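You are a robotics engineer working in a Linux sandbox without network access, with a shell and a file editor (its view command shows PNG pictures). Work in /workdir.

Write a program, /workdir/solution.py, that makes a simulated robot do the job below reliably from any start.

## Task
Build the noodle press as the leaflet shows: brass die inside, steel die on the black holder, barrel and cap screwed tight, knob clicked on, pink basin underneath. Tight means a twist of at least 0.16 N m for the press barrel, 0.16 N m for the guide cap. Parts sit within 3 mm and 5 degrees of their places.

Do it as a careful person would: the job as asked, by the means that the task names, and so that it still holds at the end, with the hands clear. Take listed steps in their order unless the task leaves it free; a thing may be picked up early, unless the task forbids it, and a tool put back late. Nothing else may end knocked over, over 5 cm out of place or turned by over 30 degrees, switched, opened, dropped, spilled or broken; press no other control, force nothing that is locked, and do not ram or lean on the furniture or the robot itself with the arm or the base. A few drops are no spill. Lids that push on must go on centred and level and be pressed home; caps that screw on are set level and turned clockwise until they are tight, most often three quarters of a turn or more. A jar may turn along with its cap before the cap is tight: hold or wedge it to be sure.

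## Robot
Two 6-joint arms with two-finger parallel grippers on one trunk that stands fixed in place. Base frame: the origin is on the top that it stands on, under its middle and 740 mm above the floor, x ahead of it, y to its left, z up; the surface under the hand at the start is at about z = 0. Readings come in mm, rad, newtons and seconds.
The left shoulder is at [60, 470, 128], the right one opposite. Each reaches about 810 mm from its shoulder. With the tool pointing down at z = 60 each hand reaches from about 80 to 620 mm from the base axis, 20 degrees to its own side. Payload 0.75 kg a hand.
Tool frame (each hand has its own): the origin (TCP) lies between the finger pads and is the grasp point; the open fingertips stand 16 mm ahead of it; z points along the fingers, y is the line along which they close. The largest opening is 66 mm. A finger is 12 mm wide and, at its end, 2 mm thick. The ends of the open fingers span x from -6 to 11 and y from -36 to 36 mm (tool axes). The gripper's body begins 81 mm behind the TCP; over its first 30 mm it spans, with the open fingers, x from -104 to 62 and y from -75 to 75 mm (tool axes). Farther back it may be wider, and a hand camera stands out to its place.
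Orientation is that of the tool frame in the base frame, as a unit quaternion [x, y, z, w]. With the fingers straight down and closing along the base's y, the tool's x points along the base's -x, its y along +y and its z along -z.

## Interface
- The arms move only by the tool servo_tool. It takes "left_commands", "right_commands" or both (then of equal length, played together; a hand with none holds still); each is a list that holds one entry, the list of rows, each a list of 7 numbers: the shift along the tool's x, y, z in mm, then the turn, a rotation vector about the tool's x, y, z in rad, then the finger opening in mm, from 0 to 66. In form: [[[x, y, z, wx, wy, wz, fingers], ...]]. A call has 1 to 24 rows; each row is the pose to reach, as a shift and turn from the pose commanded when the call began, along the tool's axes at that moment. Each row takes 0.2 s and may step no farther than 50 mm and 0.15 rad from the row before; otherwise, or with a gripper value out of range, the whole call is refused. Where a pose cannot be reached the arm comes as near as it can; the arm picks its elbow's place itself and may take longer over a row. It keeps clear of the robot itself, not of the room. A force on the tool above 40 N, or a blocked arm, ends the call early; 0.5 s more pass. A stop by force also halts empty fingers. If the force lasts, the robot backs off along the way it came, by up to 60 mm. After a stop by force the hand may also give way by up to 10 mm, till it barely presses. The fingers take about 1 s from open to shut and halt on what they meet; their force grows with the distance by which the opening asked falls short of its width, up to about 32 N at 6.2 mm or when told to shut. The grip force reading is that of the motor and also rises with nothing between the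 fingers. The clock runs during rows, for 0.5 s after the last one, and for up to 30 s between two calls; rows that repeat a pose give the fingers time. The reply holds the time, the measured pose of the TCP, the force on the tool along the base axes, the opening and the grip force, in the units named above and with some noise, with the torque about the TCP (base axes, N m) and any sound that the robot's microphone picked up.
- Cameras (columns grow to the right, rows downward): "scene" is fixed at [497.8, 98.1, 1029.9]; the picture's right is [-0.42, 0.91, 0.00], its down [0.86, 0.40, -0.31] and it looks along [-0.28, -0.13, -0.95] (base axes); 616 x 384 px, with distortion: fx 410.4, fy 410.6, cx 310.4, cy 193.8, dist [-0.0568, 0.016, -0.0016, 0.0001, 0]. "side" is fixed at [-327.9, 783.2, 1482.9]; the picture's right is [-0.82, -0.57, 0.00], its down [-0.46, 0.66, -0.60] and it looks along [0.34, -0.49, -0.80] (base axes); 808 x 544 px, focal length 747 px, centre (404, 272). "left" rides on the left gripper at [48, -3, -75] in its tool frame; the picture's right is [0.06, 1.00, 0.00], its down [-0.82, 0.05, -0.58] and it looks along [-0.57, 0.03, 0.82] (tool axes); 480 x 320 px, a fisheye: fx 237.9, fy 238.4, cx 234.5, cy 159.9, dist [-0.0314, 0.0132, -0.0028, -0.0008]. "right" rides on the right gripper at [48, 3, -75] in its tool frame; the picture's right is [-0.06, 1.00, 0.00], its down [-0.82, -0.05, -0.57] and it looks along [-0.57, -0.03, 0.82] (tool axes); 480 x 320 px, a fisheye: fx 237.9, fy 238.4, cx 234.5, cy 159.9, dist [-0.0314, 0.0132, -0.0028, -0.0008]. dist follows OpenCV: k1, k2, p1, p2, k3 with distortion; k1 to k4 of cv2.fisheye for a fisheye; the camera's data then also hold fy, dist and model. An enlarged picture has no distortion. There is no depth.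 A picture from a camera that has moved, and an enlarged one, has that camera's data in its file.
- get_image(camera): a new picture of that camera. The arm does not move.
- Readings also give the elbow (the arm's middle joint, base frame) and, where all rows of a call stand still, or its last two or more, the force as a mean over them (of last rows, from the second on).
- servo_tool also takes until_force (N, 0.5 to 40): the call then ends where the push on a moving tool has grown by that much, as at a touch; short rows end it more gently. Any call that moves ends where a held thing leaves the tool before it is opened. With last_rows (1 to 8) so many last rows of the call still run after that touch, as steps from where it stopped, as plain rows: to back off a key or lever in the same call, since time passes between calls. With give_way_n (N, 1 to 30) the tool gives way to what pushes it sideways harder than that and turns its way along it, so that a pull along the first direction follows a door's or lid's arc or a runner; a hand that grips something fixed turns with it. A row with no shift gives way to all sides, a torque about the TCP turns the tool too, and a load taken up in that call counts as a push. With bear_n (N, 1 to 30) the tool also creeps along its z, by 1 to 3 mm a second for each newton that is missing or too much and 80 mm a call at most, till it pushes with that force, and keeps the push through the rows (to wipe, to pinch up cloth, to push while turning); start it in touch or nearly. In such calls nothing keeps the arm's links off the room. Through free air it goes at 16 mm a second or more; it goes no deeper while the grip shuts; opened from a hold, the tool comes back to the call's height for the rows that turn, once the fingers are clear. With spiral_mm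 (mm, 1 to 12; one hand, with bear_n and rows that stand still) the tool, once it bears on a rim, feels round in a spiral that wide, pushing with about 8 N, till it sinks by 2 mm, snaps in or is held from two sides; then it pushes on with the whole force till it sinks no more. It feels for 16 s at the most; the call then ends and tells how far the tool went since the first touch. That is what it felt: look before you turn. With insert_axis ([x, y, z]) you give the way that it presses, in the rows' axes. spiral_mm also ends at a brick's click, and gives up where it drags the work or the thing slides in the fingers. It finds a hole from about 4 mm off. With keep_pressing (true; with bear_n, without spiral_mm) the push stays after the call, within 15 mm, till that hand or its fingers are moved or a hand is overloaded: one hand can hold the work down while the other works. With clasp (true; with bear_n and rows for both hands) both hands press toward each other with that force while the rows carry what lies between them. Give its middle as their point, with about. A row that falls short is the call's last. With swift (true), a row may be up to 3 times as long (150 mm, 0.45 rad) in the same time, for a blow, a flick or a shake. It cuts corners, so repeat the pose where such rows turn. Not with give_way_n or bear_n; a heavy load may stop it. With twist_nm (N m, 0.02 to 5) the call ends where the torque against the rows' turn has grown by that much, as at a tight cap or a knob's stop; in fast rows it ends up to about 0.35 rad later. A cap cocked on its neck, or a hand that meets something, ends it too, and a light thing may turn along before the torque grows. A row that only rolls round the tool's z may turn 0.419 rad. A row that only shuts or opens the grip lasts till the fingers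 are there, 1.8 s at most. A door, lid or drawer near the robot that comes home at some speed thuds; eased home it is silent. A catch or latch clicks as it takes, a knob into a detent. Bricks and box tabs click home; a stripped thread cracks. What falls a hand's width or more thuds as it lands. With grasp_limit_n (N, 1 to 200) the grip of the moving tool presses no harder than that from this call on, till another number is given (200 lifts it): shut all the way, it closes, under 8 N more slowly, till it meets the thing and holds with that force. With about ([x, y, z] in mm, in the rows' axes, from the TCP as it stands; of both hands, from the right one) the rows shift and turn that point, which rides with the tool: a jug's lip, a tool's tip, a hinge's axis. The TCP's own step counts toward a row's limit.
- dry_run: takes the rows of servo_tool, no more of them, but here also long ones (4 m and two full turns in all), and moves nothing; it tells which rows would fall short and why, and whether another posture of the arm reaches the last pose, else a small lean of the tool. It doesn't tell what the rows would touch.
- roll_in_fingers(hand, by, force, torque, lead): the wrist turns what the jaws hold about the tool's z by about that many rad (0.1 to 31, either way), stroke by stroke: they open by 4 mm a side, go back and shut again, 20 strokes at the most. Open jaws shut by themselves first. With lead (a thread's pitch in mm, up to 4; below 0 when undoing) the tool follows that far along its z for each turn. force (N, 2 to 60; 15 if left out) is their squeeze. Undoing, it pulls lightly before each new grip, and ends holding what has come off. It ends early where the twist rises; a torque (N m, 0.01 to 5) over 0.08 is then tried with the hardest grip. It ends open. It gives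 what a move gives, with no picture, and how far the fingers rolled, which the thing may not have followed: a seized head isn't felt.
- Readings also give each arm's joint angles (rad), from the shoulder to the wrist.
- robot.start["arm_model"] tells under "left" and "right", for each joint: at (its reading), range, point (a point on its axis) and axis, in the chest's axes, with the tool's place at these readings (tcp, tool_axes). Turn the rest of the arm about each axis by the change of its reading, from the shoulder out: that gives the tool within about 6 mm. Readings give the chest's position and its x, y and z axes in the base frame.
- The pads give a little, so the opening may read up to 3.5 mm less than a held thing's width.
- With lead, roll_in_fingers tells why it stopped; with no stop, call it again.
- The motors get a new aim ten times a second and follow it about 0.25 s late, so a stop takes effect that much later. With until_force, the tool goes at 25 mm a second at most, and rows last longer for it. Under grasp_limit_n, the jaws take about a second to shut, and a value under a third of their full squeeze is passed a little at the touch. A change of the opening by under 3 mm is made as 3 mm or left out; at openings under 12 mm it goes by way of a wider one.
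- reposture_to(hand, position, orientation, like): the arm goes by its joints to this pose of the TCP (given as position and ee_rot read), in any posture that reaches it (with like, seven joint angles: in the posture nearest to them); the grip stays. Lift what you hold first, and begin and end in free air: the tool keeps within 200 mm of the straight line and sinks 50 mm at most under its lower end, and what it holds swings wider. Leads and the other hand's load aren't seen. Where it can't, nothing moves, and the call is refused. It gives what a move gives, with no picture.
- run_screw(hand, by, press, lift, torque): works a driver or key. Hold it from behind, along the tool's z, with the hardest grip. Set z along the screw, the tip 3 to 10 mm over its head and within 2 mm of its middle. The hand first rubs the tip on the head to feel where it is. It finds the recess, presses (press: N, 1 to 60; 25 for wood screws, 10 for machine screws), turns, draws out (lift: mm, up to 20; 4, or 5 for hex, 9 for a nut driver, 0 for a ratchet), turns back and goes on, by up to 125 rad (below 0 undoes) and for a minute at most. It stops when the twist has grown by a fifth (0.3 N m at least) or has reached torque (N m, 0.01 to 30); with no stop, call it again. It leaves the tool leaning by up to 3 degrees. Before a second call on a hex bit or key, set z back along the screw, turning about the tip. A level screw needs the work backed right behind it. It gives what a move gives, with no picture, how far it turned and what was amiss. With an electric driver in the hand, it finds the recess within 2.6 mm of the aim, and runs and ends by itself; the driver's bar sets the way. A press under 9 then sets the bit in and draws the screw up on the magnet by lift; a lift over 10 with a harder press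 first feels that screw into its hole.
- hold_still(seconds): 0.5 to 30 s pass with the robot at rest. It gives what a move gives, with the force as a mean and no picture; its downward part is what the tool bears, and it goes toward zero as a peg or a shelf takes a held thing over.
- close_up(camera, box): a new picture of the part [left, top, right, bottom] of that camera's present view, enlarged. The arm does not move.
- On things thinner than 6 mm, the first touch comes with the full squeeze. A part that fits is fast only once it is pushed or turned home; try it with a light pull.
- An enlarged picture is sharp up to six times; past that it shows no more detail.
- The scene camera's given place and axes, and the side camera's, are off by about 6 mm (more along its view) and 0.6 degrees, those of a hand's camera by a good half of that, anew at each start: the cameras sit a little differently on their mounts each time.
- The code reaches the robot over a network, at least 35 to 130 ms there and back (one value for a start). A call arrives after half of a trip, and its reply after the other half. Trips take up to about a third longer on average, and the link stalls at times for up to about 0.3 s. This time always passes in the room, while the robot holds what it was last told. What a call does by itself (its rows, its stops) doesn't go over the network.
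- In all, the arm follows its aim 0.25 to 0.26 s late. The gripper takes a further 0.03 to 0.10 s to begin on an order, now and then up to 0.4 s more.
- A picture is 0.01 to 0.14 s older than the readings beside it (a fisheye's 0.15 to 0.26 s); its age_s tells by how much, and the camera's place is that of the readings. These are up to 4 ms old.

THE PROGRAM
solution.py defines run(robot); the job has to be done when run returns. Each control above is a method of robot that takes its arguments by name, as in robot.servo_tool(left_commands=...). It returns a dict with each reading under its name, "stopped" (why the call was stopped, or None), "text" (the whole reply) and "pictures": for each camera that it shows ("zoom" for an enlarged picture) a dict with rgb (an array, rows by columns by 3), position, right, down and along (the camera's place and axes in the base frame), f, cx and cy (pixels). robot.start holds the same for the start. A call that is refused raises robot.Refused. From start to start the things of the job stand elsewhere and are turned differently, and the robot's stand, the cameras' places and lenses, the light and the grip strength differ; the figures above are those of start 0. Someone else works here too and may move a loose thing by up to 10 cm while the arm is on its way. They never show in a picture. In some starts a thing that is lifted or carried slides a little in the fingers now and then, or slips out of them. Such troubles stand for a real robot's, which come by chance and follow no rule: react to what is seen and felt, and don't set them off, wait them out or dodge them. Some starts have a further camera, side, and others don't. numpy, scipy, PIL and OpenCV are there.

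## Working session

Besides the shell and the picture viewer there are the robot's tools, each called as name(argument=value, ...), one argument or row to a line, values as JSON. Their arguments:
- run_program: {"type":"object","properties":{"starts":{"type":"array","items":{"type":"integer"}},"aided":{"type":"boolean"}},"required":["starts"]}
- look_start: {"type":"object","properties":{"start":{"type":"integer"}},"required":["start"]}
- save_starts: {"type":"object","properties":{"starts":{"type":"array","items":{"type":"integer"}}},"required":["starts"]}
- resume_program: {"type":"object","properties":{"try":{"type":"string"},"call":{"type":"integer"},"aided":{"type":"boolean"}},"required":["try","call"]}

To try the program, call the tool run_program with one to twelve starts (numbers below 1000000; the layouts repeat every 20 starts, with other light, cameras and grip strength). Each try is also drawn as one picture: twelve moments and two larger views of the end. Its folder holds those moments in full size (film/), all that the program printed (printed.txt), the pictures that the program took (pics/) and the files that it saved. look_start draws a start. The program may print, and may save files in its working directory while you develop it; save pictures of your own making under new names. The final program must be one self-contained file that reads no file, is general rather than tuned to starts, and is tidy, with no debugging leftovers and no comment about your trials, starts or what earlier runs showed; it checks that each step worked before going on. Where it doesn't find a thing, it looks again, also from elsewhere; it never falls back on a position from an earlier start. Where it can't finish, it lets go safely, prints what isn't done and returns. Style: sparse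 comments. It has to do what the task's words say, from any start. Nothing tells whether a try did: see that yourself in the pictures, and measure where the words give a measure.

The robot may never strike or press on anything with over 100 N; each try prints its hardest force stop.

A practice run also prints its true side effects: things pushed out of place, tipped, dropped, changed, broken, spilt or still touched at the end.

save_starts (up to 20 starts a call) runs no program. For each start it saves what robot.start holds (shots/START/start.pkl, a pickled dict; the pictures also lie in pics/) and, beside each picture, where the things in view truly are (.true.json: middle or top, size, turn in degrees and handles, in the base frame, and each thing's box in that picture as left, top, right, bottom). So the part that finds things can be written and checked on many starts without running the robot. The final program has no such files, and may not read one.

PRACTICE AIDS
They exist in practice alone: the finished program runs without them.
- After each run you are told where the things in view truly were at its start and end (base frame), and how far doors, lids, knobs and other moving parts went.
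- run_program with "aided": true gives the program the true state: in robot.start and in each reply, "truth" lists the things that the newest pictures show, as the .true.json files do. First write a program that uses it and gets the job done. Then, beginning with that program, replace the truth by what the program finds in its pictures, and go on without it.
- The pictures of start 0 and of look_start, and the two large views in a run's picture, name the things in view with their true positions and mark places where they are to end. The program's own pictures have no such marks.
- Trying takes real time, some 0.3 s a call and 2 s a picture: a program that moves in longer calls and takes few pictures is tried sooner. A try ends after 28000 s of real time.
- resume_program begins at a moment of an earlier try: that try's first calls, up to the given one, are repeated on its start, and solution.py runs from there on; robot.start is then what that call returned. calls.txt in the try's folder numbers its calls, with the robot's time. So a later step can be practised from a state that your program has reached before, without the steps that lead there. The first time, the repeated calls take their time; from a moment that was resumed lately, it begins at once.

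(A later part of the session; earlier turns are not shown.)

```bash
cd /workdir && cat src/b_view.py
```

```text
# ---------------------------------------------------------------- pictures

def camera_frame(pic):
    return frame(pic["position"], Rotation.from_matrix(np.array([pic["right"], pic["down"], pic["along"]]).T).as_matrix())


class View:
    """A picture with its camera's pose; a hand's picture also has the tool's pose and the fingers."""

    def __init__(self, pic, T=None, tool=None, fingers=()):
        self.pic, self.rgb, self.tool, self.fingers = pic, pic["rgb"], tool, list(fingers)
        self.T = camera_frame(pic) if T is None else T
        self.size = np.array(self.rgb.shape[1::-1])
        log = np.log(self.rgb.astype(np.float32) + 12)
        self.tones = np.dstack([log.mean(2), log[..., 0] - log[..., 1], log[..., 1] - log[..., 2]])

    @property
    def eye(self):
        return self.T[:3, 3]

    def project(self, P):
        pic = self.pic
        x, y, z = np.moveaxis(carry(inv(self.T), P), -1, 0)
        if pic.get("model") == "fisheye":
            r = np.hypot(x, y) + 1e-9
            t = np.minimum(np.arctan2(r, z), 1.6)
            k = t * np.polyval([*pic["dist"][::-1], 1], t * t) / r
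            x, y = x * k, y * k
        else:
            x, y = np.clip(x / np.maximum(z, 1), -9, 9), np.clip(y / np.maximum(z, 1), -9, 9)
            if pic.get("model") == "radial":
                k1, k2, p1, p2, k3 = pic["dist"]
                r2 = np.minimum(x * x + y * y, 2)
                k = np.polyval([k3, k2, k1, 1], r2)
                x, y = (x * k + 2 * p1 * x * y + p2 * (r2 + 2 * x * x),
                        y * k + 2 * p2 * x * y + p1 * (r2 + 2 * y * y))
        return np.stack([pic["f"] * x + pic["cx"], pic.get("fy", pic["f"]) * y + pic["cy"]], -1) - 0.5

    def inside(self, uv, border=3):
        ok = ((uv >= border) & (uv <= self.size - 1 - border)).all(-1)
        if self.pic.get("model") == "fisheye":
            ok &= np.hypot(*np.moveaxis(uv - self.size / 2, -1, 0)) < 0.485 * self.size[0] - border
        return ok

    def scale(self, P):
        """Pixels per mm at a point."""
        across = unit(np.cross(P - self.eye, self.T[:3, 1]))
        return float(np.linalg.norm(self.project(P + across) - self.project(P)))

    def sample(self, uv, image=None):
        uv = uv.astype(np.float32)
        image = self.tones if image is None else image
        return cv2.remap(image, uv[..., 0], uv[..., 1], cv2.INTER_LINEAR, borderMode=cv2.BORDER_REPLICATE)


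def close_up(robot, camera, view, P, half):
    middle = np.clip(view.project(P), half, view.size - half)
    return robot.close_up(camera=camera, box=[*map(float, middle - half), *map(float, middle + half)])["pictures"]["zoom"]


class FixedCamera:
    def __init__(self, robot, name):
        self.robot, self.name, self.correction = robot, name, np.eye(4)

    def view(self, pic):
        view = View(pic, self.correction @ camera_frame(pic))
        view.camera = self
        return view

    def look(self):
        return self.view(self.robot.get_image(camera=self.name)["pictures"][self.name])

    def zoom(self, view, P, radius):
        half = np.clip(radius * view.scale(P), view.size[1] / 12, view.size[1] / 2)
        return self.view(close_up(self.robot, self.name, view, P, half * view.size / view.size[1]))


# Colours as the red and warm tones by which they differ from the table's wood.
COLOURS = {"wood": (0, 0), "brass": (0.04, 0.42), "steel": (-0.17, -0.3), "walnut": (0.14, -0.08), "pink": (0.19, -0.3), "red": (0.62, -0.3)}


def table_grid(x, y, z, step):
    a, b = np.meshgrid(np.arange(*x, step), np.arange(*y, step), indexing="ij")
    return np.stack([a, b, np.full(a.shape, z)], -1).astype(float)


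def colour_share(view, P, colour):
    """How much each of the points shows a colour."""
    uv = view.project(table_grid((-60, 560), (-560, 560), 0, 10))
    tones = view.sample(uv)[view.inside(uv)]
    if len(tones) < 20:
        return np.zeros(P.shape[:-1])
    tones = tones[tones[:, 2] > np.percentile(tones[:, 2], 80) - 0.15]
    uv = view.project(P)
    tones = view.sample(uv) - np.median(tones, axis=0)
    likely = {name: np.exp(-np.hypot((tones[..., 1] - red) / 0.03, (tones[..., 2] - warm) / 0.06)) for name, (red, warm) in COLOURS.items()}
    return likely[colour] / (sum(likely.values()) + 1e-30) * np.clip((tones[..., 0] + 1.3) / 0.4, 0, 1) * view.inside(uv)


def peaks(score, least, apart, most):
    tops = np.argwhere((score == cv2.dilate(score, np.ones((2 * apart + 1,) * 2))) & (score > least))
    found = []
    for top in sorted(tops, key=lambda top: -score[tuple(top)]):
        if all(np.abs(top - other).max() > apart for other in found):
            found.append(tuple(top))
    return found[:most]


def blobs(view, colour, z, inner, outer, most=8, step=3):
    """Places at a height where a patch of a colour lies, wider than the inner and narrower than the outer radius."""
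    P = table_grid((-150, 720), (-620, 660), z, step)
    r = np.hypot(*np.mgrid[-40:41, -40:41]) * step
    disc, rim = r <= inner, (r > outer) & (r < outer + 9)
    score = cv2.filter2D(colour_share(view, P, colour).astype(np.float32), -1, disc / disc.sum() - rim / rim.sum())
    return [P[i] for i in peaks(score, 0.22, int(outer / step * 0.7), most)]


# An edge model is an array of rows: point, tangent, outward direction, and the weights of the three
# tones (bright, red, warm) that are higher inside. With no weights any contrast counts.
ANY = np.zeros(3)
BRIGHT, RED, WARM = np.eye(3)


def edge_rows(P, tangent, out, tone):
    return np.hstack([P, *(np.broadcast_to(a, P.shape) for a in (tangent, out, tone))])


def ring(centre, r, tone=ANY, n=60):
    a = (np.arange(n) + 0.5) * 2 * np.pi / n
    out = np.stack([np.cos(a), np.sin(a), 0 * a], 1)
    return edge_rows(np.asarray(centre) + r * out, np.cross(Z, out), out, tone)


def line(a, b, out, tone=ANY, step=6):
    a, b = np.array(a, float), np.array(b, float)
    n = max(1, int(np.linalg.norm(b - a) / step))
    return edge_rows(a + (np.arange(n)[:, None] + 0.5) / n * (b - a), unit(b - a), np.array(out, float), tone)


def facing(E, eye):
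    return ((eye - E[:, :3]) * E[:, 6:9]).sum(1) > 0


def lathe(profile, eye, creases=(), tone=ANY, centre=(0, 0, 0), step=2.2):
    """The outline of a convex turned shape, (r, z) from top to bottom, and the listed creases."""
    eye = eye - centre
    profile = np.array(profile, float)
    d = np.diff(profile, axis=0)
    normals = np.vstack([[0, 1], unit(np.stack([-d[:, 1], d[:, 0]], 1)), [0, -1]])
    n = int(np.clip(2 * np.pi * profile[:, 0].max() / step, 16, 110))
    parts = []
    for i, (r, z) in enumerate(profile):
        E = ring((0, 0, z), r, tone, n)
        sight = eye - E[:, :3]
        sight = np.stack([(sight * E[:, 6:9]).sum(1), sight[:, 2]], 1)
        above, below = sight @ normals[i] > 0, sight @ normals[i + 1] > 0
        mean = normals[i] + normals[i + 1]
        E[:, 6:9] = E[:, 6:9] * mean[0] + Z * mean[1]
        E[above & below, 9:] = 0
        parts.append(E[(above != below) | (above & below & (i in creases))])
    far, bearing = np.hypot(*eye[:2]) + 1e-6, np.arctan2(eye[1], eye[0])
    for (r0, z0), (r1, z1), (nr, nz) in zip(profile, profile[1:], normals[1:]):
        c = (r0 - nz / max(nr, 1e-6) * (eye[2] - z0)) / far
        if abs(c) < 1 and np.hypot(r1 - r0, z1 - z0) > step:
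            for side in (1, -1):
                u = heading(bearing + side * np.arccos(c))
                parts.append(line(u * r0 + Z * z0, u * r1 + Z * z1, u * nr + Z * nz, tone, step))
    E = np.vstack(parts)
    E[:, :3] += centre
    return E


def image_edges(view, E, T):
    P = carry(T, E[:, :3])
    uv = view.project(P)
    along = unit(view.project(P + 0.2 * E[:, 3:6] @ T[:3, :3].T) - uv)
    normal = along[:, ::-1] * [1, -1]
    outward = ((view.project(P + 0.2 * E[:, 6:9] @ T[:3, :3].T) - uv) * normal).sum(1)
    return P, uv, along, normal * np.where(outward < 0, -1, 1)[:, None]


def contrast(drop, tone):
    signed = np.abs(tone).sum(-1) > 0
    return np.where(signed, (drop * tone).sum(-1), np.linalg.norm(drop, axis=-1))


def seek_edges(view, E, T, reach):
    """For each model point the four best edges along its normal: their offsets and strengths."""
    P, uv, along, normal = image_edges(view, E, T)
    s = np.arange(-reach - 3, reach + 3.01, 0.5)
    grid = uv[:, None] + s[:, None] * normal[:, None]
    tones = sum(view.sample(grid + k * along[:, None]) for k in (-2, -1, 0, 1, 2)) / 5
    score = contrast(-2 * gaussian_filter1d(tones, 1.8, axis=1, order=1), E[:, None, 9:])
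    a, b, c = score[:, :-2], score[:, 1:-1], score[:, 2:]
    s = s[1:-1]
    peak = (b >= a) & (b > c) & (b > 0.012) & (np.abs(s) <= reach)
    k = np.arange(len(E))[:, None], np.argsort(-b * peak * np.exp(-(s / reach) ** 2), axis=1)[:, :4]
    offset = s[k[1]] + 0.25 * (a[k] - c[k]) / np.minimum(a[k] - 2 * b[k] + c[k], -1e-9)
    strength = peak[k] * np.tanh(b[k] / 0.04)
    strength *= (b[k] / (b[k].max(1, keepdims=True) + 1e-9)).clip(0, 1) ** 0.3
    return P, uv, normal, np.where(peak[k], offset, 0), strength


def visible_edges(view, model, T, others):
    eye = carry(inv(T), view.eye)
    E = model.edges(eye)
    P = carry(T, E[:, :3])
    keep = view.inside(view.project(P))
    keep[keep] = ~hidden(model.solids(T), P[keep], view.eye, -0.7)
    keep[keep] = ~hidden([*others, *view.fingers], P[keep], view.eye, 0.8)
    return E[keep]


def slide(view, model, T, others, reach):
    """Shifts a model across the line of sight, by up to reach mm, to where its edges match best."""
    E = visible_edges(view, model, T, others)
    if len(E) < 12:
        return T, 0.0
    P, uv, _, normal = image_edges(view, E, T)
    middle = P.mean(0)
    pixels = reach * view.scale(middle)
    step = max(1.0, pixels / 16)
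    soft = cv2.GaussianBlur(view.tones, (0, 0), 0.8 * step)
    a = np.arange(-pixels, pixels + 0.01, step)
    shifts = np.stack(np.meshgrid(a, a), -1).reshape(-1, 2)
    at = uv + shifts[:, None]
    drop = view.sample(at - step * normal, soft) - view.sample(at + step * normal, soft)
    score = (np.tanh(contrast(drop, E[:, 9:]) / 0.2) * view.inside(at)).mean(1)
    best = (score - 0.03 * (shifts ** 2).sum(1) / pixels ** 2).argmax()
    sight = unit(middle - view.eye)
    across = unit(np.cross(view.T[:3, 1], sight))
    plane = np.array([across, np.cross(sight, across)])
    J = view.project(middle + plane) - view.project(middle)
    return shifted(T, np.linalg.solve(J.T, shifts[best]) @ plane), float(score[best])


def consensus(J, offsets, strength, soft, off, spread, draws):
    """The small motion that the most edges agree on, from random draws of edges, and its information."""
    prior = np.diag(spread ** -2.0)
    J, offsets, n = J / soft[:, None], offsets / soft[:, None], np.arange(len(J))

    def gains(x, widen=1.0):
        return strength / (1 + ((offsets - (x @ J.T)[..., None]) / widen) ** 2) ** 2

    def merit(x):
        return gains(x).max(-1).sum(-1) - (((x + off) / spread) ** 2).sum(-1)

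    starts = np.zeros((1, 6))
    if draws and strength.any():
        random = np.random.default_rng(0)
        chance = strength.max(1) * (((J @ np.linalg.inv(J.T @ J + prior)) * J).sum(1) + 3 / len(J))
        i = random.choice(len(J), (draws, 7), p=chance / chance.sum())
        k = (strength[i] * random.random((draws, 7, 4))).argmax(-1)
        Jt = np.swapaxes(J[i], 1, 2)
        x = np.linalg.solve(Jt @ J[i] + prior, Jt @ offsets[i, k][..., None] - (prior @ off)[:, None])[..., 0]
        starts = np.vstack([starts, x[np.argsort(-merit(x))[:8]]])
    results = []
    for x in starts:
        for widen in (2, 1.4, 1, 1, 1):
            gain = gains(x, widen)
            k = gain.argmax(1)
            Jw = 0.25 * J.T * gain[n, k]
            x = np.linalg.solve(Jw @ J + prior, Jw @ offsets[n, k] - prior @ off)
        results.append((x, Jw @ J))
    return max(results, key=lambda result: merit(result[0]))


class Fit(NamedTuple):
    pose: np.ndarray
    share: float
    information: np.ndarray


def fit(views, model, T, spread, reaches, others=(), axes=np.eye(3), prior=None):
    """Fits a model's edges to pictures, seeking within each reach (mm) in turn. spread (mm, rad, along
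    axes) tells how far it may lie from the prior. share is the part of the edges that match."""
    prior = T if prior is None else prior
    for reach in reaches:
        pivot, found = carry(T, model.middle), []
        for view in views:
            E = visible_edges(view, model, T, others)
            if len(E) >= 4:
                scale = view.scale(carry(T, E[:, :3].mean(0)))
                pixels = max(2.0, reach * scale)
                P, uv, normal, offsets, strength = seek_edges(view, E, T, pixels)
                G = np.stack([((view.project(P + 0.1 * e) - uv) * normal).sum(1) * 10 for e in np.eye(3)], 1)
                found.append((np.hstack([G @ axes, np.cross(P - pivot, G) @ axes]), offsets, strength,
                              np.full(len(E), max(0.6, pixels / 5)), np.full(len(E), max(0.9, 0.3 * scale))))
        if sum(len(part[0]) for part in found) < 20:
            return Fit(T, 0.0, np.zeros((6, 6)))
        J, offsets, strength, soft, near = map(np.concatenate, zip(*found))
        off = np.r_[(pivot - carry(prior, model.middle)) @ axes, rotvec(T @ inv(prior)) @ axes]
        x, information = consensus(J, offsets, strength, soft, off, np.array(spread, float), 500 * (reach > 1.6))
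        T = shifted(turned(T, axes @ x[3:], pivot), axes @ x[:3])
    return Fit(T, float((np.sqrt(strength) * (np.abs(offsets - (J @ x)[:, None]) < near[:, None])).max(1).mean()), information)
```

```bash
cd /workdir && cat src/c_models.py src/c_parts.py
```

```text
# ---------------------------------------------------------------- models

ORIGIN = np.eye(4)
NECK, HOLDER = np.array([0, 0, 93.0]), np.array([35, -108, 18.0])


class Stand:
    """The origin lies on the table, under the neck. Parts that are screwed tight count as its own."""
    middle = np.array([10, -20, 40.0])

    def __init__(self):
        self.fixed = []

    def edges(self, eye):
        parts = []
        for (x0, x1, y0, y1), tone in (((-99.8, 119.7, -139.6, 84.8), -RED - WARM), ((-65, -45, -130, -70), BRIGHT)):
            for a, b, out in (((x0, y0), (x0, y1), -X), ((x1, y0), (x1, y1), X), ((x0, y0), (x1, y0), -Y), ((x0, y1), (x1, y1), Y)):
                E = line((*a, 4), (*b, 4), out, tone, 8)
                parts.append(E if tone is BRIGHT else E[~facing(E, eye)])
        disc = lathe([(36.7, 84), (36.7, 75.7)], eye, tone=RED, step=3.5)
        neck = ring((0, 0, 93), 20.9, -RED, 40)
        parts += [disc[disc[:, 0] < 24], neck[~facing(neck, eye)],
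                  lathe([(20.7, 18), (20.7, 4)], eye, tone=-BRIGHT, centre=HOLDER * [1, 1, 0], step=4)]
        arm = [line((105.2, -33.5, 84), (105.2, 33.5, 84), X, RED)]
        for s in (1, -1):
            arm += [line((82, 33.5 * s, 84), (30, 22 * s, 84), (-0.2, s, 0), RED, 5), line((82, 33.5 * s, 84), (105, 33.5 * s, 84), s * Y, RED, 5)]
        for part in self.fixed:
            parts.append(part.edges(eye - part.tight * Z)[::2] + np.eye(12)[2] * part.tight)
        return np.vstack(parts + [E[~facing(E, eye)] for E in arm])

    def solids(self, T):
        return [box(T, (-100, -140, 0), (120, 85, 4)), box(T, (79, -34, 0), (105.3, 34, 84)),
                convex(T, [((0, 0, 84), Z), ((0, 0, 75.7), -Z), ((0, 0, 0), -X), ((82, 0, 0), X),
                           ((30, 22, 0), (-0.223, 1, 0)), ((30, -22, 0), (-0.223, -1, 0))]),
                cylinder(T, 36.7, 75.7, 84), cylinder(T, 21, 84, 93), cylinder(T @ frame(HOLDER), 20.8, -14, 0),
                cylinder(T @ frame((42, 47.5, 0)), 4.5, 0, 19), cylinder(T @ frame((42, -47.5, 0)), 4.5, 0, 19),
                *(solid for part in self.fixed for solid in part.solids(T @ frame(part.tight * Z)))]


class Leaflet:
    """The origin lies on the table, under its middle. It faces -x and stands before a wall."""
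    middle = np.array([-60, 0, 50.0])

    def edges(self, eye):
        return np.vstack([line((-94, -210, 1), (-94, 210, 1), -X, -WARM, 10),
                          *(line((-94, 210 * s, 2), (-10, 210 * s, 146), s * Y, -WARM, 6) for s in (1, -1))])

    def solids(self, T):
        return [convex(T, [((-99, 0, 0), (-265, 0, 152)), ((100, 0, 0), (265, 0, 30)), ((0, 0, 270), Z), ((0, 214, 0), Y), ((0, -214, 0), -Y)])]


class Fingers:
    """In the tool's frame."""
    middle = np.zeros(3)

    def __init__(self, width):
        self.half = width / 2

    def edges(self, eye):
        lines = (((0, 0, 16), (8, 0, 16), Z), ((-2.05, 0.26, 14), (-23.33, 6.2, -45), -X), ((8.86, 3, 14), (15.7, 17.9, -20), X))
        return np.vstack([line((a + self.half * Y) * [1, s, 1], (b + self.half * Y) * [1, s, 1], out, -BRIGHT, 1.2)
                          for a, b, out in lines for s in (1, -1)])

    def solids(self, T):
        return []

    def shape(self, T):
        return [box(T, (-110, -80, -150), (30, 80, -62)),
                *(convex(T, [((0, 0, 16.5), Z), ((0, 0, -85), -Z), ((-1.7, 0, 16), (-1, 0, 0.36)), ((10, 0, 16), (1, 0, 0.2)),
                             ((0, s * self.half, 16), (0, -s, -0.08)), ((0, s * (self.half + 2.5), 16), (0, s, 0.46))]) for s in (1, -1))]


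def robot_solids():
    return [cylinder(ORIGIN, 48, -5, 115), cylinder(ORIGIN, 24, 0, 1000),
            *(cylinder(frame((60, y, 0)), r, -5, z) for y in (470, -470) for r, z in ((100, 20), (62, 165))),
            *(box(frame((60, y, 0)), (-185, -45, -5), (0, 45, 75)) for y in (470, -470))]


def table(P):
    return P[..., 2]


# ---------------------------------------------------------------- parts

class Part:
    """A turned part: z runs along its axis from the middle of its foot.

    pieces: convex profiles with their creases. patch: height, inner and outer radius of its colour.
    tilts: how it may rest on the table. across: its width at the height hold, where the tool's
    point pad takes it. seat: its foot in the stand's frame. gates: heights over the seat where
    it has to pass a tight place."""
    holes, hole, tone, tight = (), 0, ANY, None
    leans, best_lean, lean_cost = range(-55, 56, 5), 10, 1 / 30

    def __init__(self):
        self.profile = np.vstack([profile for profile, _ in self.pieces])
        self.radius, self.height = self.profile.max(0)
        self.middle = self.height / 2 * Z
        self.opening = min(66, self.across + 24)
        self.pose, self.last, self.mounted = None, None, False

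    def outline(self, eye):
        return np.vstack([lathe(profile, eye, creases, self.tone) for profile, creases in self.pieces])

    def marks(self, eye):
        return [ring(p + self.height * Z, self.hole, -BRIGHT, int(6 + 3 * self.hole)) for p in self.holes if eye[2] > self.height]

    def edges(self, eye):
        return np.vstack([self.outline(eye), *self.marks(eye)])

    def solids(self, T):
        return [turned_solid(T, profile) for profile, _ in self.pieces]

    def balls(self):
        """Small balls (x, y, z, radius) along the part's rims."""
        return np.array([[*(r - 2) * heading(a)[:2], np.clip(z, 2, self.height - 2), 2] for profile, _ in self.pieces
                         for r, z in (profile[0], max(profile), profile[-1]) for a in np.arange(12) * np.pi / 6])

    def lowest(self, T):
        return T[2, 3] + (self.profile[:, 1] * T[2, 2] - self.profile[:, 0] * np.sin(tilt(T))).min()

    def resting(self, place, degrees, yaw=0.0):
        """The pose on the table with its middle over a place."""
        T = frame(place, rot(yaw * Z) @ rot(degrees * DEG * Y)) @ frame(-self.middle)
        return shifted(T, -self.lowest(T) * Z)

    def rested(self, T):
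        """The pose without the tilt that the camera's errors give it."""
        return turned(T, swing(T[:3, 2], Z), carry(T, self.hold * Z)) if tilt(T) < 0.06 else T

    def locate(self, view, T, spread, reach, others, axes=np.eye(3), prior=None):
        prior = T if prior is None else prior
        plain = Outline(self) if len(self.holes) > 1 else self
        T = fit([view], plain, slide(view, plain, T, others, reach)[0], spread, [5, 3, 1.7], others, axes, prior).pose
        if len(self.holes) > 1:
            E = np.vstack(self.marks(T[2, 2] * 500 * Z))
            rims = np.array([E[:, :3] + d * E[:, 6:9] for d in (-0.5, 0.5)])
            turns = [frame(R=rot(a * Z)) for a in np.arange(0, 60, 2) * DEG]
            turn = max(turns, key=lambda U: np.diff(view.sample(view.project(carry(T @ U, rims)))[..., 0].mean(1)))
            T = T @ turn
            prior = prior @ frame(R=rot(rotvec(inv(prior) @ T) * Z))
        return fit([view], self, T, spread, [1.7, 1, 0.6], others, axes, prior)

    def grasp(self, lean, height=None):
        """The tool's pose in the part's frame."""
        R = attitude(0, lean * DEG)
        return frame(((height or self.hold) + 3 * abs(np.sin(lean * DEG))) * Z - R @ self.pad, R)

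    def grasps(self):
        """Grasps, each with how much it is to be avoided."""
        return [(self.grasp(lean), self.lean_cost * abs(lean - self.best_lean)) for lean in self.leans]

    def ways_in(self):
        """Places of the foot, from the seat, that lead to it."""
        return [[(self.gates[0] + 15) * Z, 0 * Z]]


class Outline:
    def __init__(self, part):
        self.edges, self.solids, self.middle = part.outline, part.solids, part.middle


def circle_of(n, r, start=0.0):
    return [r * heading(start + 2 * np.pi * i / n) for i in range(n)]


class Die(Part):
    pieces = ([(20.2, 15), (21, 14.2), (21, 4.6)], ()), ([(13.9, 4.6), (13.9, 1.2), (12.5, 0)], ())
    patch, tilts = (12, 15, 27), (0, 180)
    across, hold, pad, gates = 42, 9, np.array([4, 0, 14.0]), (5,)

    def marks(self, eye):
        return super().marks(eye) if eye[2] > 0 else [ring(p, self.hole, -BRIGHT, int(6 + 3 * self.hole)) for p in self.holes]


class BrassDie(Die):
    name, colour, tone = "brass die", "brass", WARM
    holes, hole = [0 * X, *circle_of(6, 5.5), *circle_of(12, 11, 15 * DEG)], 1.07
    seat = NECK - 5 * Z


class SteelDie(Die):
    name, colour = "steel die", "steel"
    holes, hole = [0 * X, *circle_of(6, 9.1)], 2.6
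    seat = HOLDER - 5 * Z


class Barrel(Part):
    name, colour = "barrel", "steel"
    pieces = ([(24.3, 85), (25, 74), (25, 19.1)], (0,)), ([(25, 19.1), (28.3, 17.1), (28.3, 0)], (0, 1, 2))
    patch, tilts = (32, 18, 55), (93, 0, 180)
    across, hold, pad = 50, 50, np.array([2, 0, 4.0])
    leans, best_lean, lean_cost = range(-110, 111, 10), 0, 1 / 150
    seat, gates, tight, turning = 92 * Z, (11,), 85.7, 45

    def marks(self, eye):
        return [ring(85 * Z, 22.1)] if eye[2] > 85 else [ring(0 * Z, 22)] if eye[2] < 0 else []


class Plunger(Part):
    name, colour = "plunger", "steel"
    pieces = (([(3.2, 125), (5, 123.2), (5, 108.6)], ()), ([(5.9, 108.6), (5.9, 14.4)], ()),
              ([(20, 14.4), (20.8, 13.5), (20.8, 0)], ()))
    patch, tilts = (11, 15, 30), (0, 98)
    across, hold, pad = 12, 90, np.array([2, 0, 5.0])
    leans, best_lean, lean_cost = range(-100, 101, 5), 30, 1 / 60
    seat, gates = 103 * Z, (68,)


class Cap(Part):
    name, colour, tone = "cap", "brass", WARM
    pieces = ([(27.4, 21), (28.5, 19.5), (28.5, 0)], ()),
    holes, hole = [0 * X], 6.8
    patch, tilts = (16, 23, 36), (0, 180, 90)
    across, hold, pad = 57, 10, np.array([3, 0, 10.0])
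    best_lean = 20
    seat, gates, tight, turning = 163 * Z, (65, 48, 8), 157, 12


class Knob(Part):
    name, colour = "knob", "walnut"
    pieces = (([(15.5, 36), (20.2, 34.5), (22.1, 32.6), (23, 30.3), (23, 21.8), (21.6, 19.3), (13, 14)], ()),
              ([(13, 14), (13, 0)], ()))
    patch, tilts = (27, 17, 32), (0, 180, 90, 65)
    across, hold, pad = 46, 26, np.array([3, 0, 8.0])
    best_lean = 20
    seat, gates = 212 * Z, (16,)


class Basin(Part):
    name, colour = "basin", "pink"
    pieces = ([(70, 46.5), (63.5, 25.4), (48.5, 0.5)], (0,)),
    patch, tilts = (35, 55, 80), (0,)
    across, hold, pad = 3, 35, np.array([3, 0, 5.0])
    seat = 4 * Z

    def grasps(self):
        """The fingers straddle the wall."""
        turns = [(rot(-17 * DEG * X) @ attitude(yaw, lean * DEG), lean) for yaw in (0, np.pi) for lean in range(-30, 41, 10)]
        return [(frame((0, 65, self.hold) - R @ self.pad, R), abs(lean) / 40) for R, lean in turns]

    def ways_in(self):
        low = np.array([-16, 0, 10])
        return [[low + 110 * heading(a) + 85 * Z, low + 110 * heading(a), low, 0 * Z] for a in (95 * DEG, 135 * DEG, 180 * DEG)]
```

```bash
cd /workdir && cat src/d_arm.py
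```

```text
# ---------------------------------------------------------------- arms

DOWN = np.diag([-1.0, 1, -1])
LOW = np.array([-0.95, -1.75, 0.5, -2.95, 0.25, -2.95])
HIGH = np.array([1.315, 1.18, 3.0, 2.95, 2.15, 2.95])
FRICTION = np.array([0.004, 0.011, 0.011, 0.009, 0.006, 0.009])


def attitude(yaw, lean=0.0, side=0.0):
    """Fingers down, leaning toward the heading yaw; the camera looks that way too."""
    return rot(yaw * Z) @ rot(-lean * Y) @ rot(side * X) @ DOWN


def spin(axis, a):
    return Rotation.from_rotvec(np.multiply.outer(np.ravel(a), axis)).as_matrix().reshape(np.shape(a) + (3, 3))


def forward(q):
    """The tool's poses and the elbow's places, from the shoulder."""
    upper = spin(Z, q[..., 0]) @ spin(Y, q[..., 1])
    fore = upper @ spin(Y, q[..., 2])
    elbow = upper @ [59.55, 0, 300]
    T = np.tile(np.eye(4), q.shape[:-1] + (1, 1))
    T[..., :3, :3] = fore @ spin(Z, q[..., 3]) @ spin(Y, q[..., 4]) @ spin(Z, q[..., 5])
    T[..., :3, 3] = elbow + 300 * fore[..., 2] + 199.7 * T[..., :3, 2]
    return T, elbow


def backward(T):
    """The joint angles; out of reach the elbow comes out straight."""
    x, y, z = np.moveaxis(T[..., :3, 3] - 199.7 * T[..., :3, 2], -1, 0)
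    upper, kink = np.hypot(59.55, 300), np.arctan2(59.55, 300)
    bend = np.arccos(np.clip((x * x + y * y + z * z - upper ** 2 - 300 ** 2) / (600 * upper), -1, 1))
    waist = np.arctan2(y, x)
    shoulder = np.arctan2(np.hypot(x, y), z) - np.arctan2(300 * np.sin(bend), upper + 300 * np.cos(bend)) - kink
    M = np.swapaxes(spin(Z, waist) @ spin(Y, shoulder + bend + kink), -1, -2) @ T[..., :3, :3]
    return np.stack([waist, shoulder, bend + kink, np.arctan2(M[..., 1, 2], M[..., 0, 2]),
                     np.arccos(np.clip(M[..., 2, 2], -1, 1)), np.arctan2(M[..., 2, 1], -M[..., 2, 0])], -1)


def between(A, B, n):
    d, w = B[:3, 3] - A[:3, 3], rotvec(B @ inv(A))
    return np.array([frame(A[:3, 3] + k * d, rot(k * w) @ A[:3, :3]) for k in np.arange(1, n + 1) / n])


def gap(A, B):
    return np.linalg.norm(B[:3, 3] - A[:3, 3]), np.linalg.norm(rotvec(B @ inv(A)))


def hand_balls(width):
    """Balls (x, y, z, radius) that cover the hand."""
    balls = []
    for z in (16, 8, 0, -10, -22, -36, -50, -64):
        k = 16 - z
        balls += [(x, s * (width / 2 + y), z, 1 + k / 14) for s in (1, -1) for x in (-1.2 - 0.36 * k, 4, 9.6 + 0.2 * k) for y in (0.1 * k, 2 + 0.44 * k)]
    balls += [(x, y, z, 20) for x in (-18, 18) for y in np.linspace(-62, 62, 6) for z in (-92, -112)]
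    balls += [(x, y, z, 20) for x in (-50, -76, -102) for y in (-15, 15) for z in (-110, -135)]
    balls += [(52, 0, -80, 22), (45, 0, -105, 22)] + [(0, 0, z, 42) for z in (-140, -170, -200)]
    return np.array(balls)


class Arm:
    """Poses and joint angles are the true ones, as the camera has calibrated them, unless named motor."""

    def __init__(self, robot, side):
        self.robot, self.side = robot, side
        self.shoulder = np.array([60, 470 if side == "left" else -470, 128.0])
        self.errors, self.trim, self.sightings, self.base_doubt = np.zeros(21), np.eye(4), [], 15
        self.read(robot.start)
        self.aim, self.opening, self.held = self.motor_pose, 66.0, None
        self.usual = self.motor
        self.band = np.array([-FRICTION, FRICTION]) - [0, 0.004, 0, 0, 0, 0]
        self.given_mount = inv(self.motor_pose) @ camera_frame(robot.start["pictures"][side])
        self.mount = self.given_mount

    def read(self, reply):
        self.reply, self.width = reply, reply[self.side + "_gripper_width"]
        self.motor_pose = frame(reply[self.side + "_position"], Rotation.from_quat(reply[self.side + "_ee_rot"]).as_matrix())
        self.motor = backward(shifted(self.motor_pose, -self.shoulder))

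    def corrected(self, motor, errors):
        return motor + errors[:6] + errors[6:12] * (motor - self.usual)

    def motor_for(self, q):
        return (q - self.errors[:6] + self.errors[6:12] * self.usual) / (1 + self.errors[6:12])

    def room(self, q):
        """How far a posture keeps from the joints' limits."""
        motor = self.motor_for(q) * [-np.sign(self.shoulder[1]), 1, 1, 1, 1, 1]
        return np.minimum(motor - LOW, HIGH - motor).min(-1)

    def base(self):
        return self.trim @ frame(self.shoulder + self.errors[12:15])

    def flange(self):
        return frame(self.errors[15:18], rot(self.errors[18:]))

    def pose_at(self, q):
        return self.base() @ forward(q)[0] @ self.flange()

    def joints_for(self, T):
        return backward(inv(self.base()) @ T @ inv(self.flange()))

    @property
    def joints(self):
        return self.corrected(self.motor, self.errors)

    @property
    def pose(self):
        return self.pose_at(self.joints)

    def bearing(self, P):
        return np.arctan2(*(P - self.shoulder)[1::-1])

    def solid(self):
        T, elbow = forward(self.joints)
        wrist = carry(T, -199.7 * Z)
        centres = carry(self.base(), np.vstack([np.linspace(0 * Z, elbow, 6), np.linspace(elbow, wrist, 7), np.linspace(wrist, T[:3, 3], 4)]))
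        radii = np.r_[np.full(13, 60), 70, 125, 100, 50]
        return lambda P: (np.linalg.norm(P[..., None, :] - centres, axis=-1) - radii).min(-1)

    # --- seeing

    def view(self, pic):
        motor = backward(shifted(camera_frame(pic) @ inv(self.given_mount), -self.shoulder))
        tool = self.pose_at(self.corrected(motor, self.errors))
        view = View(pic, tool @ self.mount, tool, Fingers(self.width).shape(tool))
        view.camera = self
        self.motor = view.motor = motor
        return view

    def look(self):
        return self.view(self.robot.get_image(camera=self.side)["pictures"][self.side])

    def zoom(self, view, P, radius):
        half = radius * view.scale(P)
        if half > 170:
            return view
        return self.view(close_up(self.robot, self.side, view, P, np.clip(half, 40, 150) * np.ones(2)))

    def find_fingers(self, pic):
        """Measures where the camera sits on the hand."""
        view, fingers = View(pic, self.given_mount), Fingers(self.width)
        T = slide(view, fingers, ORIGIN, (), 8)[0]
        T, share, _ = fit([view], fingers, T, [4, 4, 5, 0.004, 0.004, 0.004], [6, 5, 3, 2, 1, 0.5], prior=ORIGIN)
        if share > 0.8:
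            self.mount = inv(T) @ self.given_mount
        return share > 0.8

    def calibrate(self, view, seen, stand):
        """Fits the arm's errors to all views of the stand so far; what is left of the last is trimmed off."""
        doubt = np.linalg.inv(seen.information + np.diag(np.repeat([30, 0.1], 3) ** -2.0))
        weight = np.linalg.cholesky(np.linalg.inv(doubt + np.diag(np.repeat([0.4, 0.002], 3) ** 2))).T
        self.sightings.append((view.motor, inv(seen.pose) @ view.T, weight))
        left = self.refit(stand)
        local = np.diag(np.repeat([2, 0.003], 3) ** 2)
        x = -local @ np.linalg.solve(local + doubt, left)
        self.trim = shifted(turned(ORIGIN, x[3:], carry(stand, Stand.middle)), x[:3])

    def refit(self, stand):
        motors, cameras, weights = map(np.array, zip(*self.sightings))
        cameras = stand @ cameras
        spread = np.repeat([0.04, 0.008, self.base_doubt, 0.8, 0.004], [6, 6, 3, 3, 3])
        spread[14] = 1.5

        def misses(x):
            e = x * spread
            T = frame(self.shoulder + e[12:15]) @ forward(self.corrected(motors, e))[0] @ frame(e[15:18], rot(e[18:])) @ self.mount
            turn = Rotation.from_matrix(T[:, :3, :3] @ np.swapaxes(cameras[:, :3, :3], 1, 2)).as_rotvec()
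            return np.hstack([(T - cameras)[:, :3, 3] + np.cross(turn, carry(stand, Stand.middle) - cameras[:, :3, 3]), turn])

        def misfit(x):
            return np.r_[(weights @ misses(x)[..., None]).ravel(), x]

        x = self.errors / spread
        for step in range(4):
            r = misfit(x)
            J = np.stack([(misfit(x + 1e-4 * e) - r) / 1e-4 for e in np.eye(len(x))], 1)
            w = 1 / (1 + (r / 4) ** 2) if step and len(motors) > 4 else np.ones(len(r))
            x = x - np.linalg.solve((J.T * w) @ J, (J.T * w) @ r)
        self.errors, self.trim = x * spread, np.eye(4)
        return misses(x)[-1]

    # --- moving

    def rows(self, aims):
        return {self.side + "_commands": [[[*map(float, D[:3, 3]), *map(float, rotvec(D)), self.opening] for D in inv(self.aim) @ np.array(aims)]]}

    def send(self, aims, opening=None, **options):
        """Plays motor poses as rows. Returns why the call was stopped, or None."""
        self.opening = self.opening if opening is None else float(opening)
        far, angle = gap(self.aim, aims[0])
        aims = [*between(self.aim, aims[0], int(max(far / 45, angle / 0.14)) + 1), *aims[1:]][:24]
        reply = self.robot.servo_tool(**self.rows(aims), **options)
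        self.read(reply)
        stopped = reply["stopped"] or ("out of reach" if "out of reach" in reply["text"] else None)
        self.aim = self.motor_pose if stopped else aims[-1]
        return stopped

    def reaches(self, path):
        aims = frame(self.shoulder) @ forward(self.motor_for(np.array(path)))[0]
        return "fall short" not in self.robot.dry_run(**self.rows(aims))["text"]

    def follow(self, path, rest=True, **options):
        """Follows joint angles row by row, leading each joint by its friction."""
        motors = self.motor_for(np.array(path))
        middle, half = self.band.mean(0), (self.band[1] - self.band[0]) / 2
        push, pushes = np.zeros(6), []
        for step in np.diff([self.motor, *motors], axis=0):
            push = np.clip(push + step / 0.001, -1, 1)
            pushes.append(push)
        aims = list(motors + middle + half * np.array(pushes))
        if rest:
            aims += [aims[-1], aims[-1], motors[-1] + middle]
        aims = list(frame(self.shoulder) @ forward(np.array(aims))[0])
        while aims:
            stopped = self.send(aims[:22], **options)
            if stopped:
                return stopped
            aims = aims[22:]
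        if rest and not options:
            short = np.clip(motors[-1] - self.motor, -0.008, 0.008) * 0.6
            self.band += [short * (push < -0.9), short * (push > 0.9)]
            self.band[1] = np.maximum(self.band[1], self.band[0] + 0.002)

    def paced(self, corners, step=30):
        """Rows along straight lines in joint space, with a soft start and end."""
        dense = np.vstack([np.linspace(a, b, 40) for a, b in zip(corners, corners[1:])])
        T = forward(dense)[0]
        turn = Rotation.from_matrix(T[1:, :3, :3] @ np.swapaxes(T[:-1, :3, :3], 1, 2)).magnitude()
        cost = np.max([np.linalg.norm(np.diff(T[:, :3, 3], axis=0), axis=1) / step, turn / 0.105,
                       np.abs(np.diff(dense, axis=0)).max(1) / 0.14], axis=0)
        s = np.r_[0, np.cumsum(cost + 1e-9)]
        n = int(s[-1]) + 3
        speed = np.minimum(1, np.minimum(np.arange(n) + 1, n - np.arange(n)) / 2.5)
        at = np.cumsum(speed) / speed.sum() * s[-1]
        return np.stack([np.interp(at, s, column) for column in dense.T], 1)

    def straight(self, T, step=12, **options):
        far, angle = gap(self.pose, T)
        path = self.joints_for(between(self.pose, T, int(max(far / step, angle / 0.07)) + 1))
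        if self.room(path).min() < -0.12 or np.abs(np.diff([self.joints, *path], axis=0)).max() > 0.6:
            raise Trouble(f"the {self.side} arm can't reach that far")
        return self.follow(path, **options)

    def settle(self, T, point=np.zeros(3), across=0.5, height=1.5, tries=8):
        """Steps up to a pose till a point of the tool's frame is in its place. The wrist, which has
        the least friction, takes the last steps."""
        for _ in range(tries):
            miss, angle = carry(T, point) - carry(self.pose, point), gap(self.pose, T)[1]
            aside = np.hypot(*miss[:2])
            if aside < across and abs(miss[2]) < height and angle < 0.025:
                break
            if aside < 2.2 and abs(miss[2]) < height and angle < 0.016:
                J = ((self.pose_at(self.joints + 1e-4 * np.eye(6)[3:5]) - self.pose) @ np.r_[point, 1])[:, :2] / 1e-4
                step = np.linalg.solve(J @ J.T + 900 * np.eye(2), J @ miss[:2])
                aim = backward(shifted(self.aim, -self.shoulder)) + np.r_[0, 0, 0, step, 0]
                stopped = self.send([shifted(forward(aim)[0], self.shoulder)] * 2)
            else:
                stopped = self.straight(T)
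            if stopped:
                return stopped

    def grip(self, opening, **options):
        self.send([self.aim] * 2, opening, **options)

    def clearance(self, q, solids, width=None, load=None):
        """How far the arm, and the balls of its load, stay from the solids at each posture."""
        T, elbow = forward(q)
        balls = hand_balls(self.width if width is None else width)
        balls = balls if load is None else np.vstack([balls, load])
        P = balls[:, :3] @ np.swapaxes(T[..., :3, :3], -1, -2) + T[..., None, :3, 3]
        k = np.linspace(0, 1, 9)[1:, None]
        wrist = T[..., :3, 3] - 199.7 * T[..., :3, 2]
        P = np.concatenate([P, elbow[..., None, :] * k + wrist[..., None, :] * (1 - k)], -2)
        return (distance(solids, carry(self.base(), P)) - np.r_[balls[:, 3], np.full(8, 42)]).min(-1)

    def raised(self, q, height):
        T = shifted(self.pose_at(q), height * Z)
        wrist = carry(T, -199.7 * Z) - self.shoulder
        inward = max(0, np.hypot(*wrist[:2]) - np.sqrt(max(590 ** 2 - wrist[2] ** 2, 0)))
        return self.joints_for(shifted(T, -inward * unit(wrist * [1, 1, 0])))

    def route(self, goal, solids, load=None):
        """The shortest way by joints, lifted at either end as need be, that keeps well clear."""
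        start, ways = self.joints, []
        for a, b in [(0, 0), *((a, b) for a in (0, 50, 120, 200, 300) for b in (0, 50, 120, 200, 300) if a or b)]:
            corners = [start, self.raised(start, a), self.raised(goal, b), goal]
            if self.room(np.array(corners[1:3])).min() > min(self.room(start), 0) - 0.02:
                ways.append(self.paced(corners))
        ends = self.clearance(np.array([start, goal]), solids, load=load)
        best = None
        for way in sorted(ways, key=len):
            P = self.pose_at(np.array([start, *way]))[:, :3, 3]
            wanted = np.minimum(25, np.minimum(ends[0] + 0.3 * np.linalg.norm(P - P[0], axis=1), ends[1] + 0.3 * np.linalg.norm(P - P[-1], axis=1)))
            lack = (wanted[1:] - self.clearance(way, solids, load=load)).max()
            if best is None or lack < best[0]:
                best = lack, way
            if lack < 2:
                break
        if best is None or best[0] > 14:
            raise Trouble(f"the {self.side} arm has no clear way")
        return best[1]

    def go(self, goal, solids, load=None):
        way = self.route(goal, solids, load)
        self.trim = np.eye(4)
        stopped = self.follow(way)
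        if stopped:
            raise Trouble(f"the {self.side} arm was stopped on its way: {stopped}")

    def viewpoints(self, P, far, solids, leans=(0, 0.25, 0.5), sides=(0,)):
        """Clear postures from which the camera sees a point, just below the fingertips."""
        R = np.array([attitude(self.bearing(P) + a, b, c) for a in np.arange(-2.4, 2.5, 0.3) for b in leans for c in sides])
        T = np.tile(np.eye(4), (len(R), 1, 1))
        T[:, :3, :3], T[:, :3, 3] = R, P - R @ (self.mount[:3, 3] + far * np.array([-0.33, 0, 0.944]))
        q = self.joints_for(T)
        q = q[self.room(q) > 0.03]
        return q[self.clearance(q, solids) > 20] if len(q) else q
```

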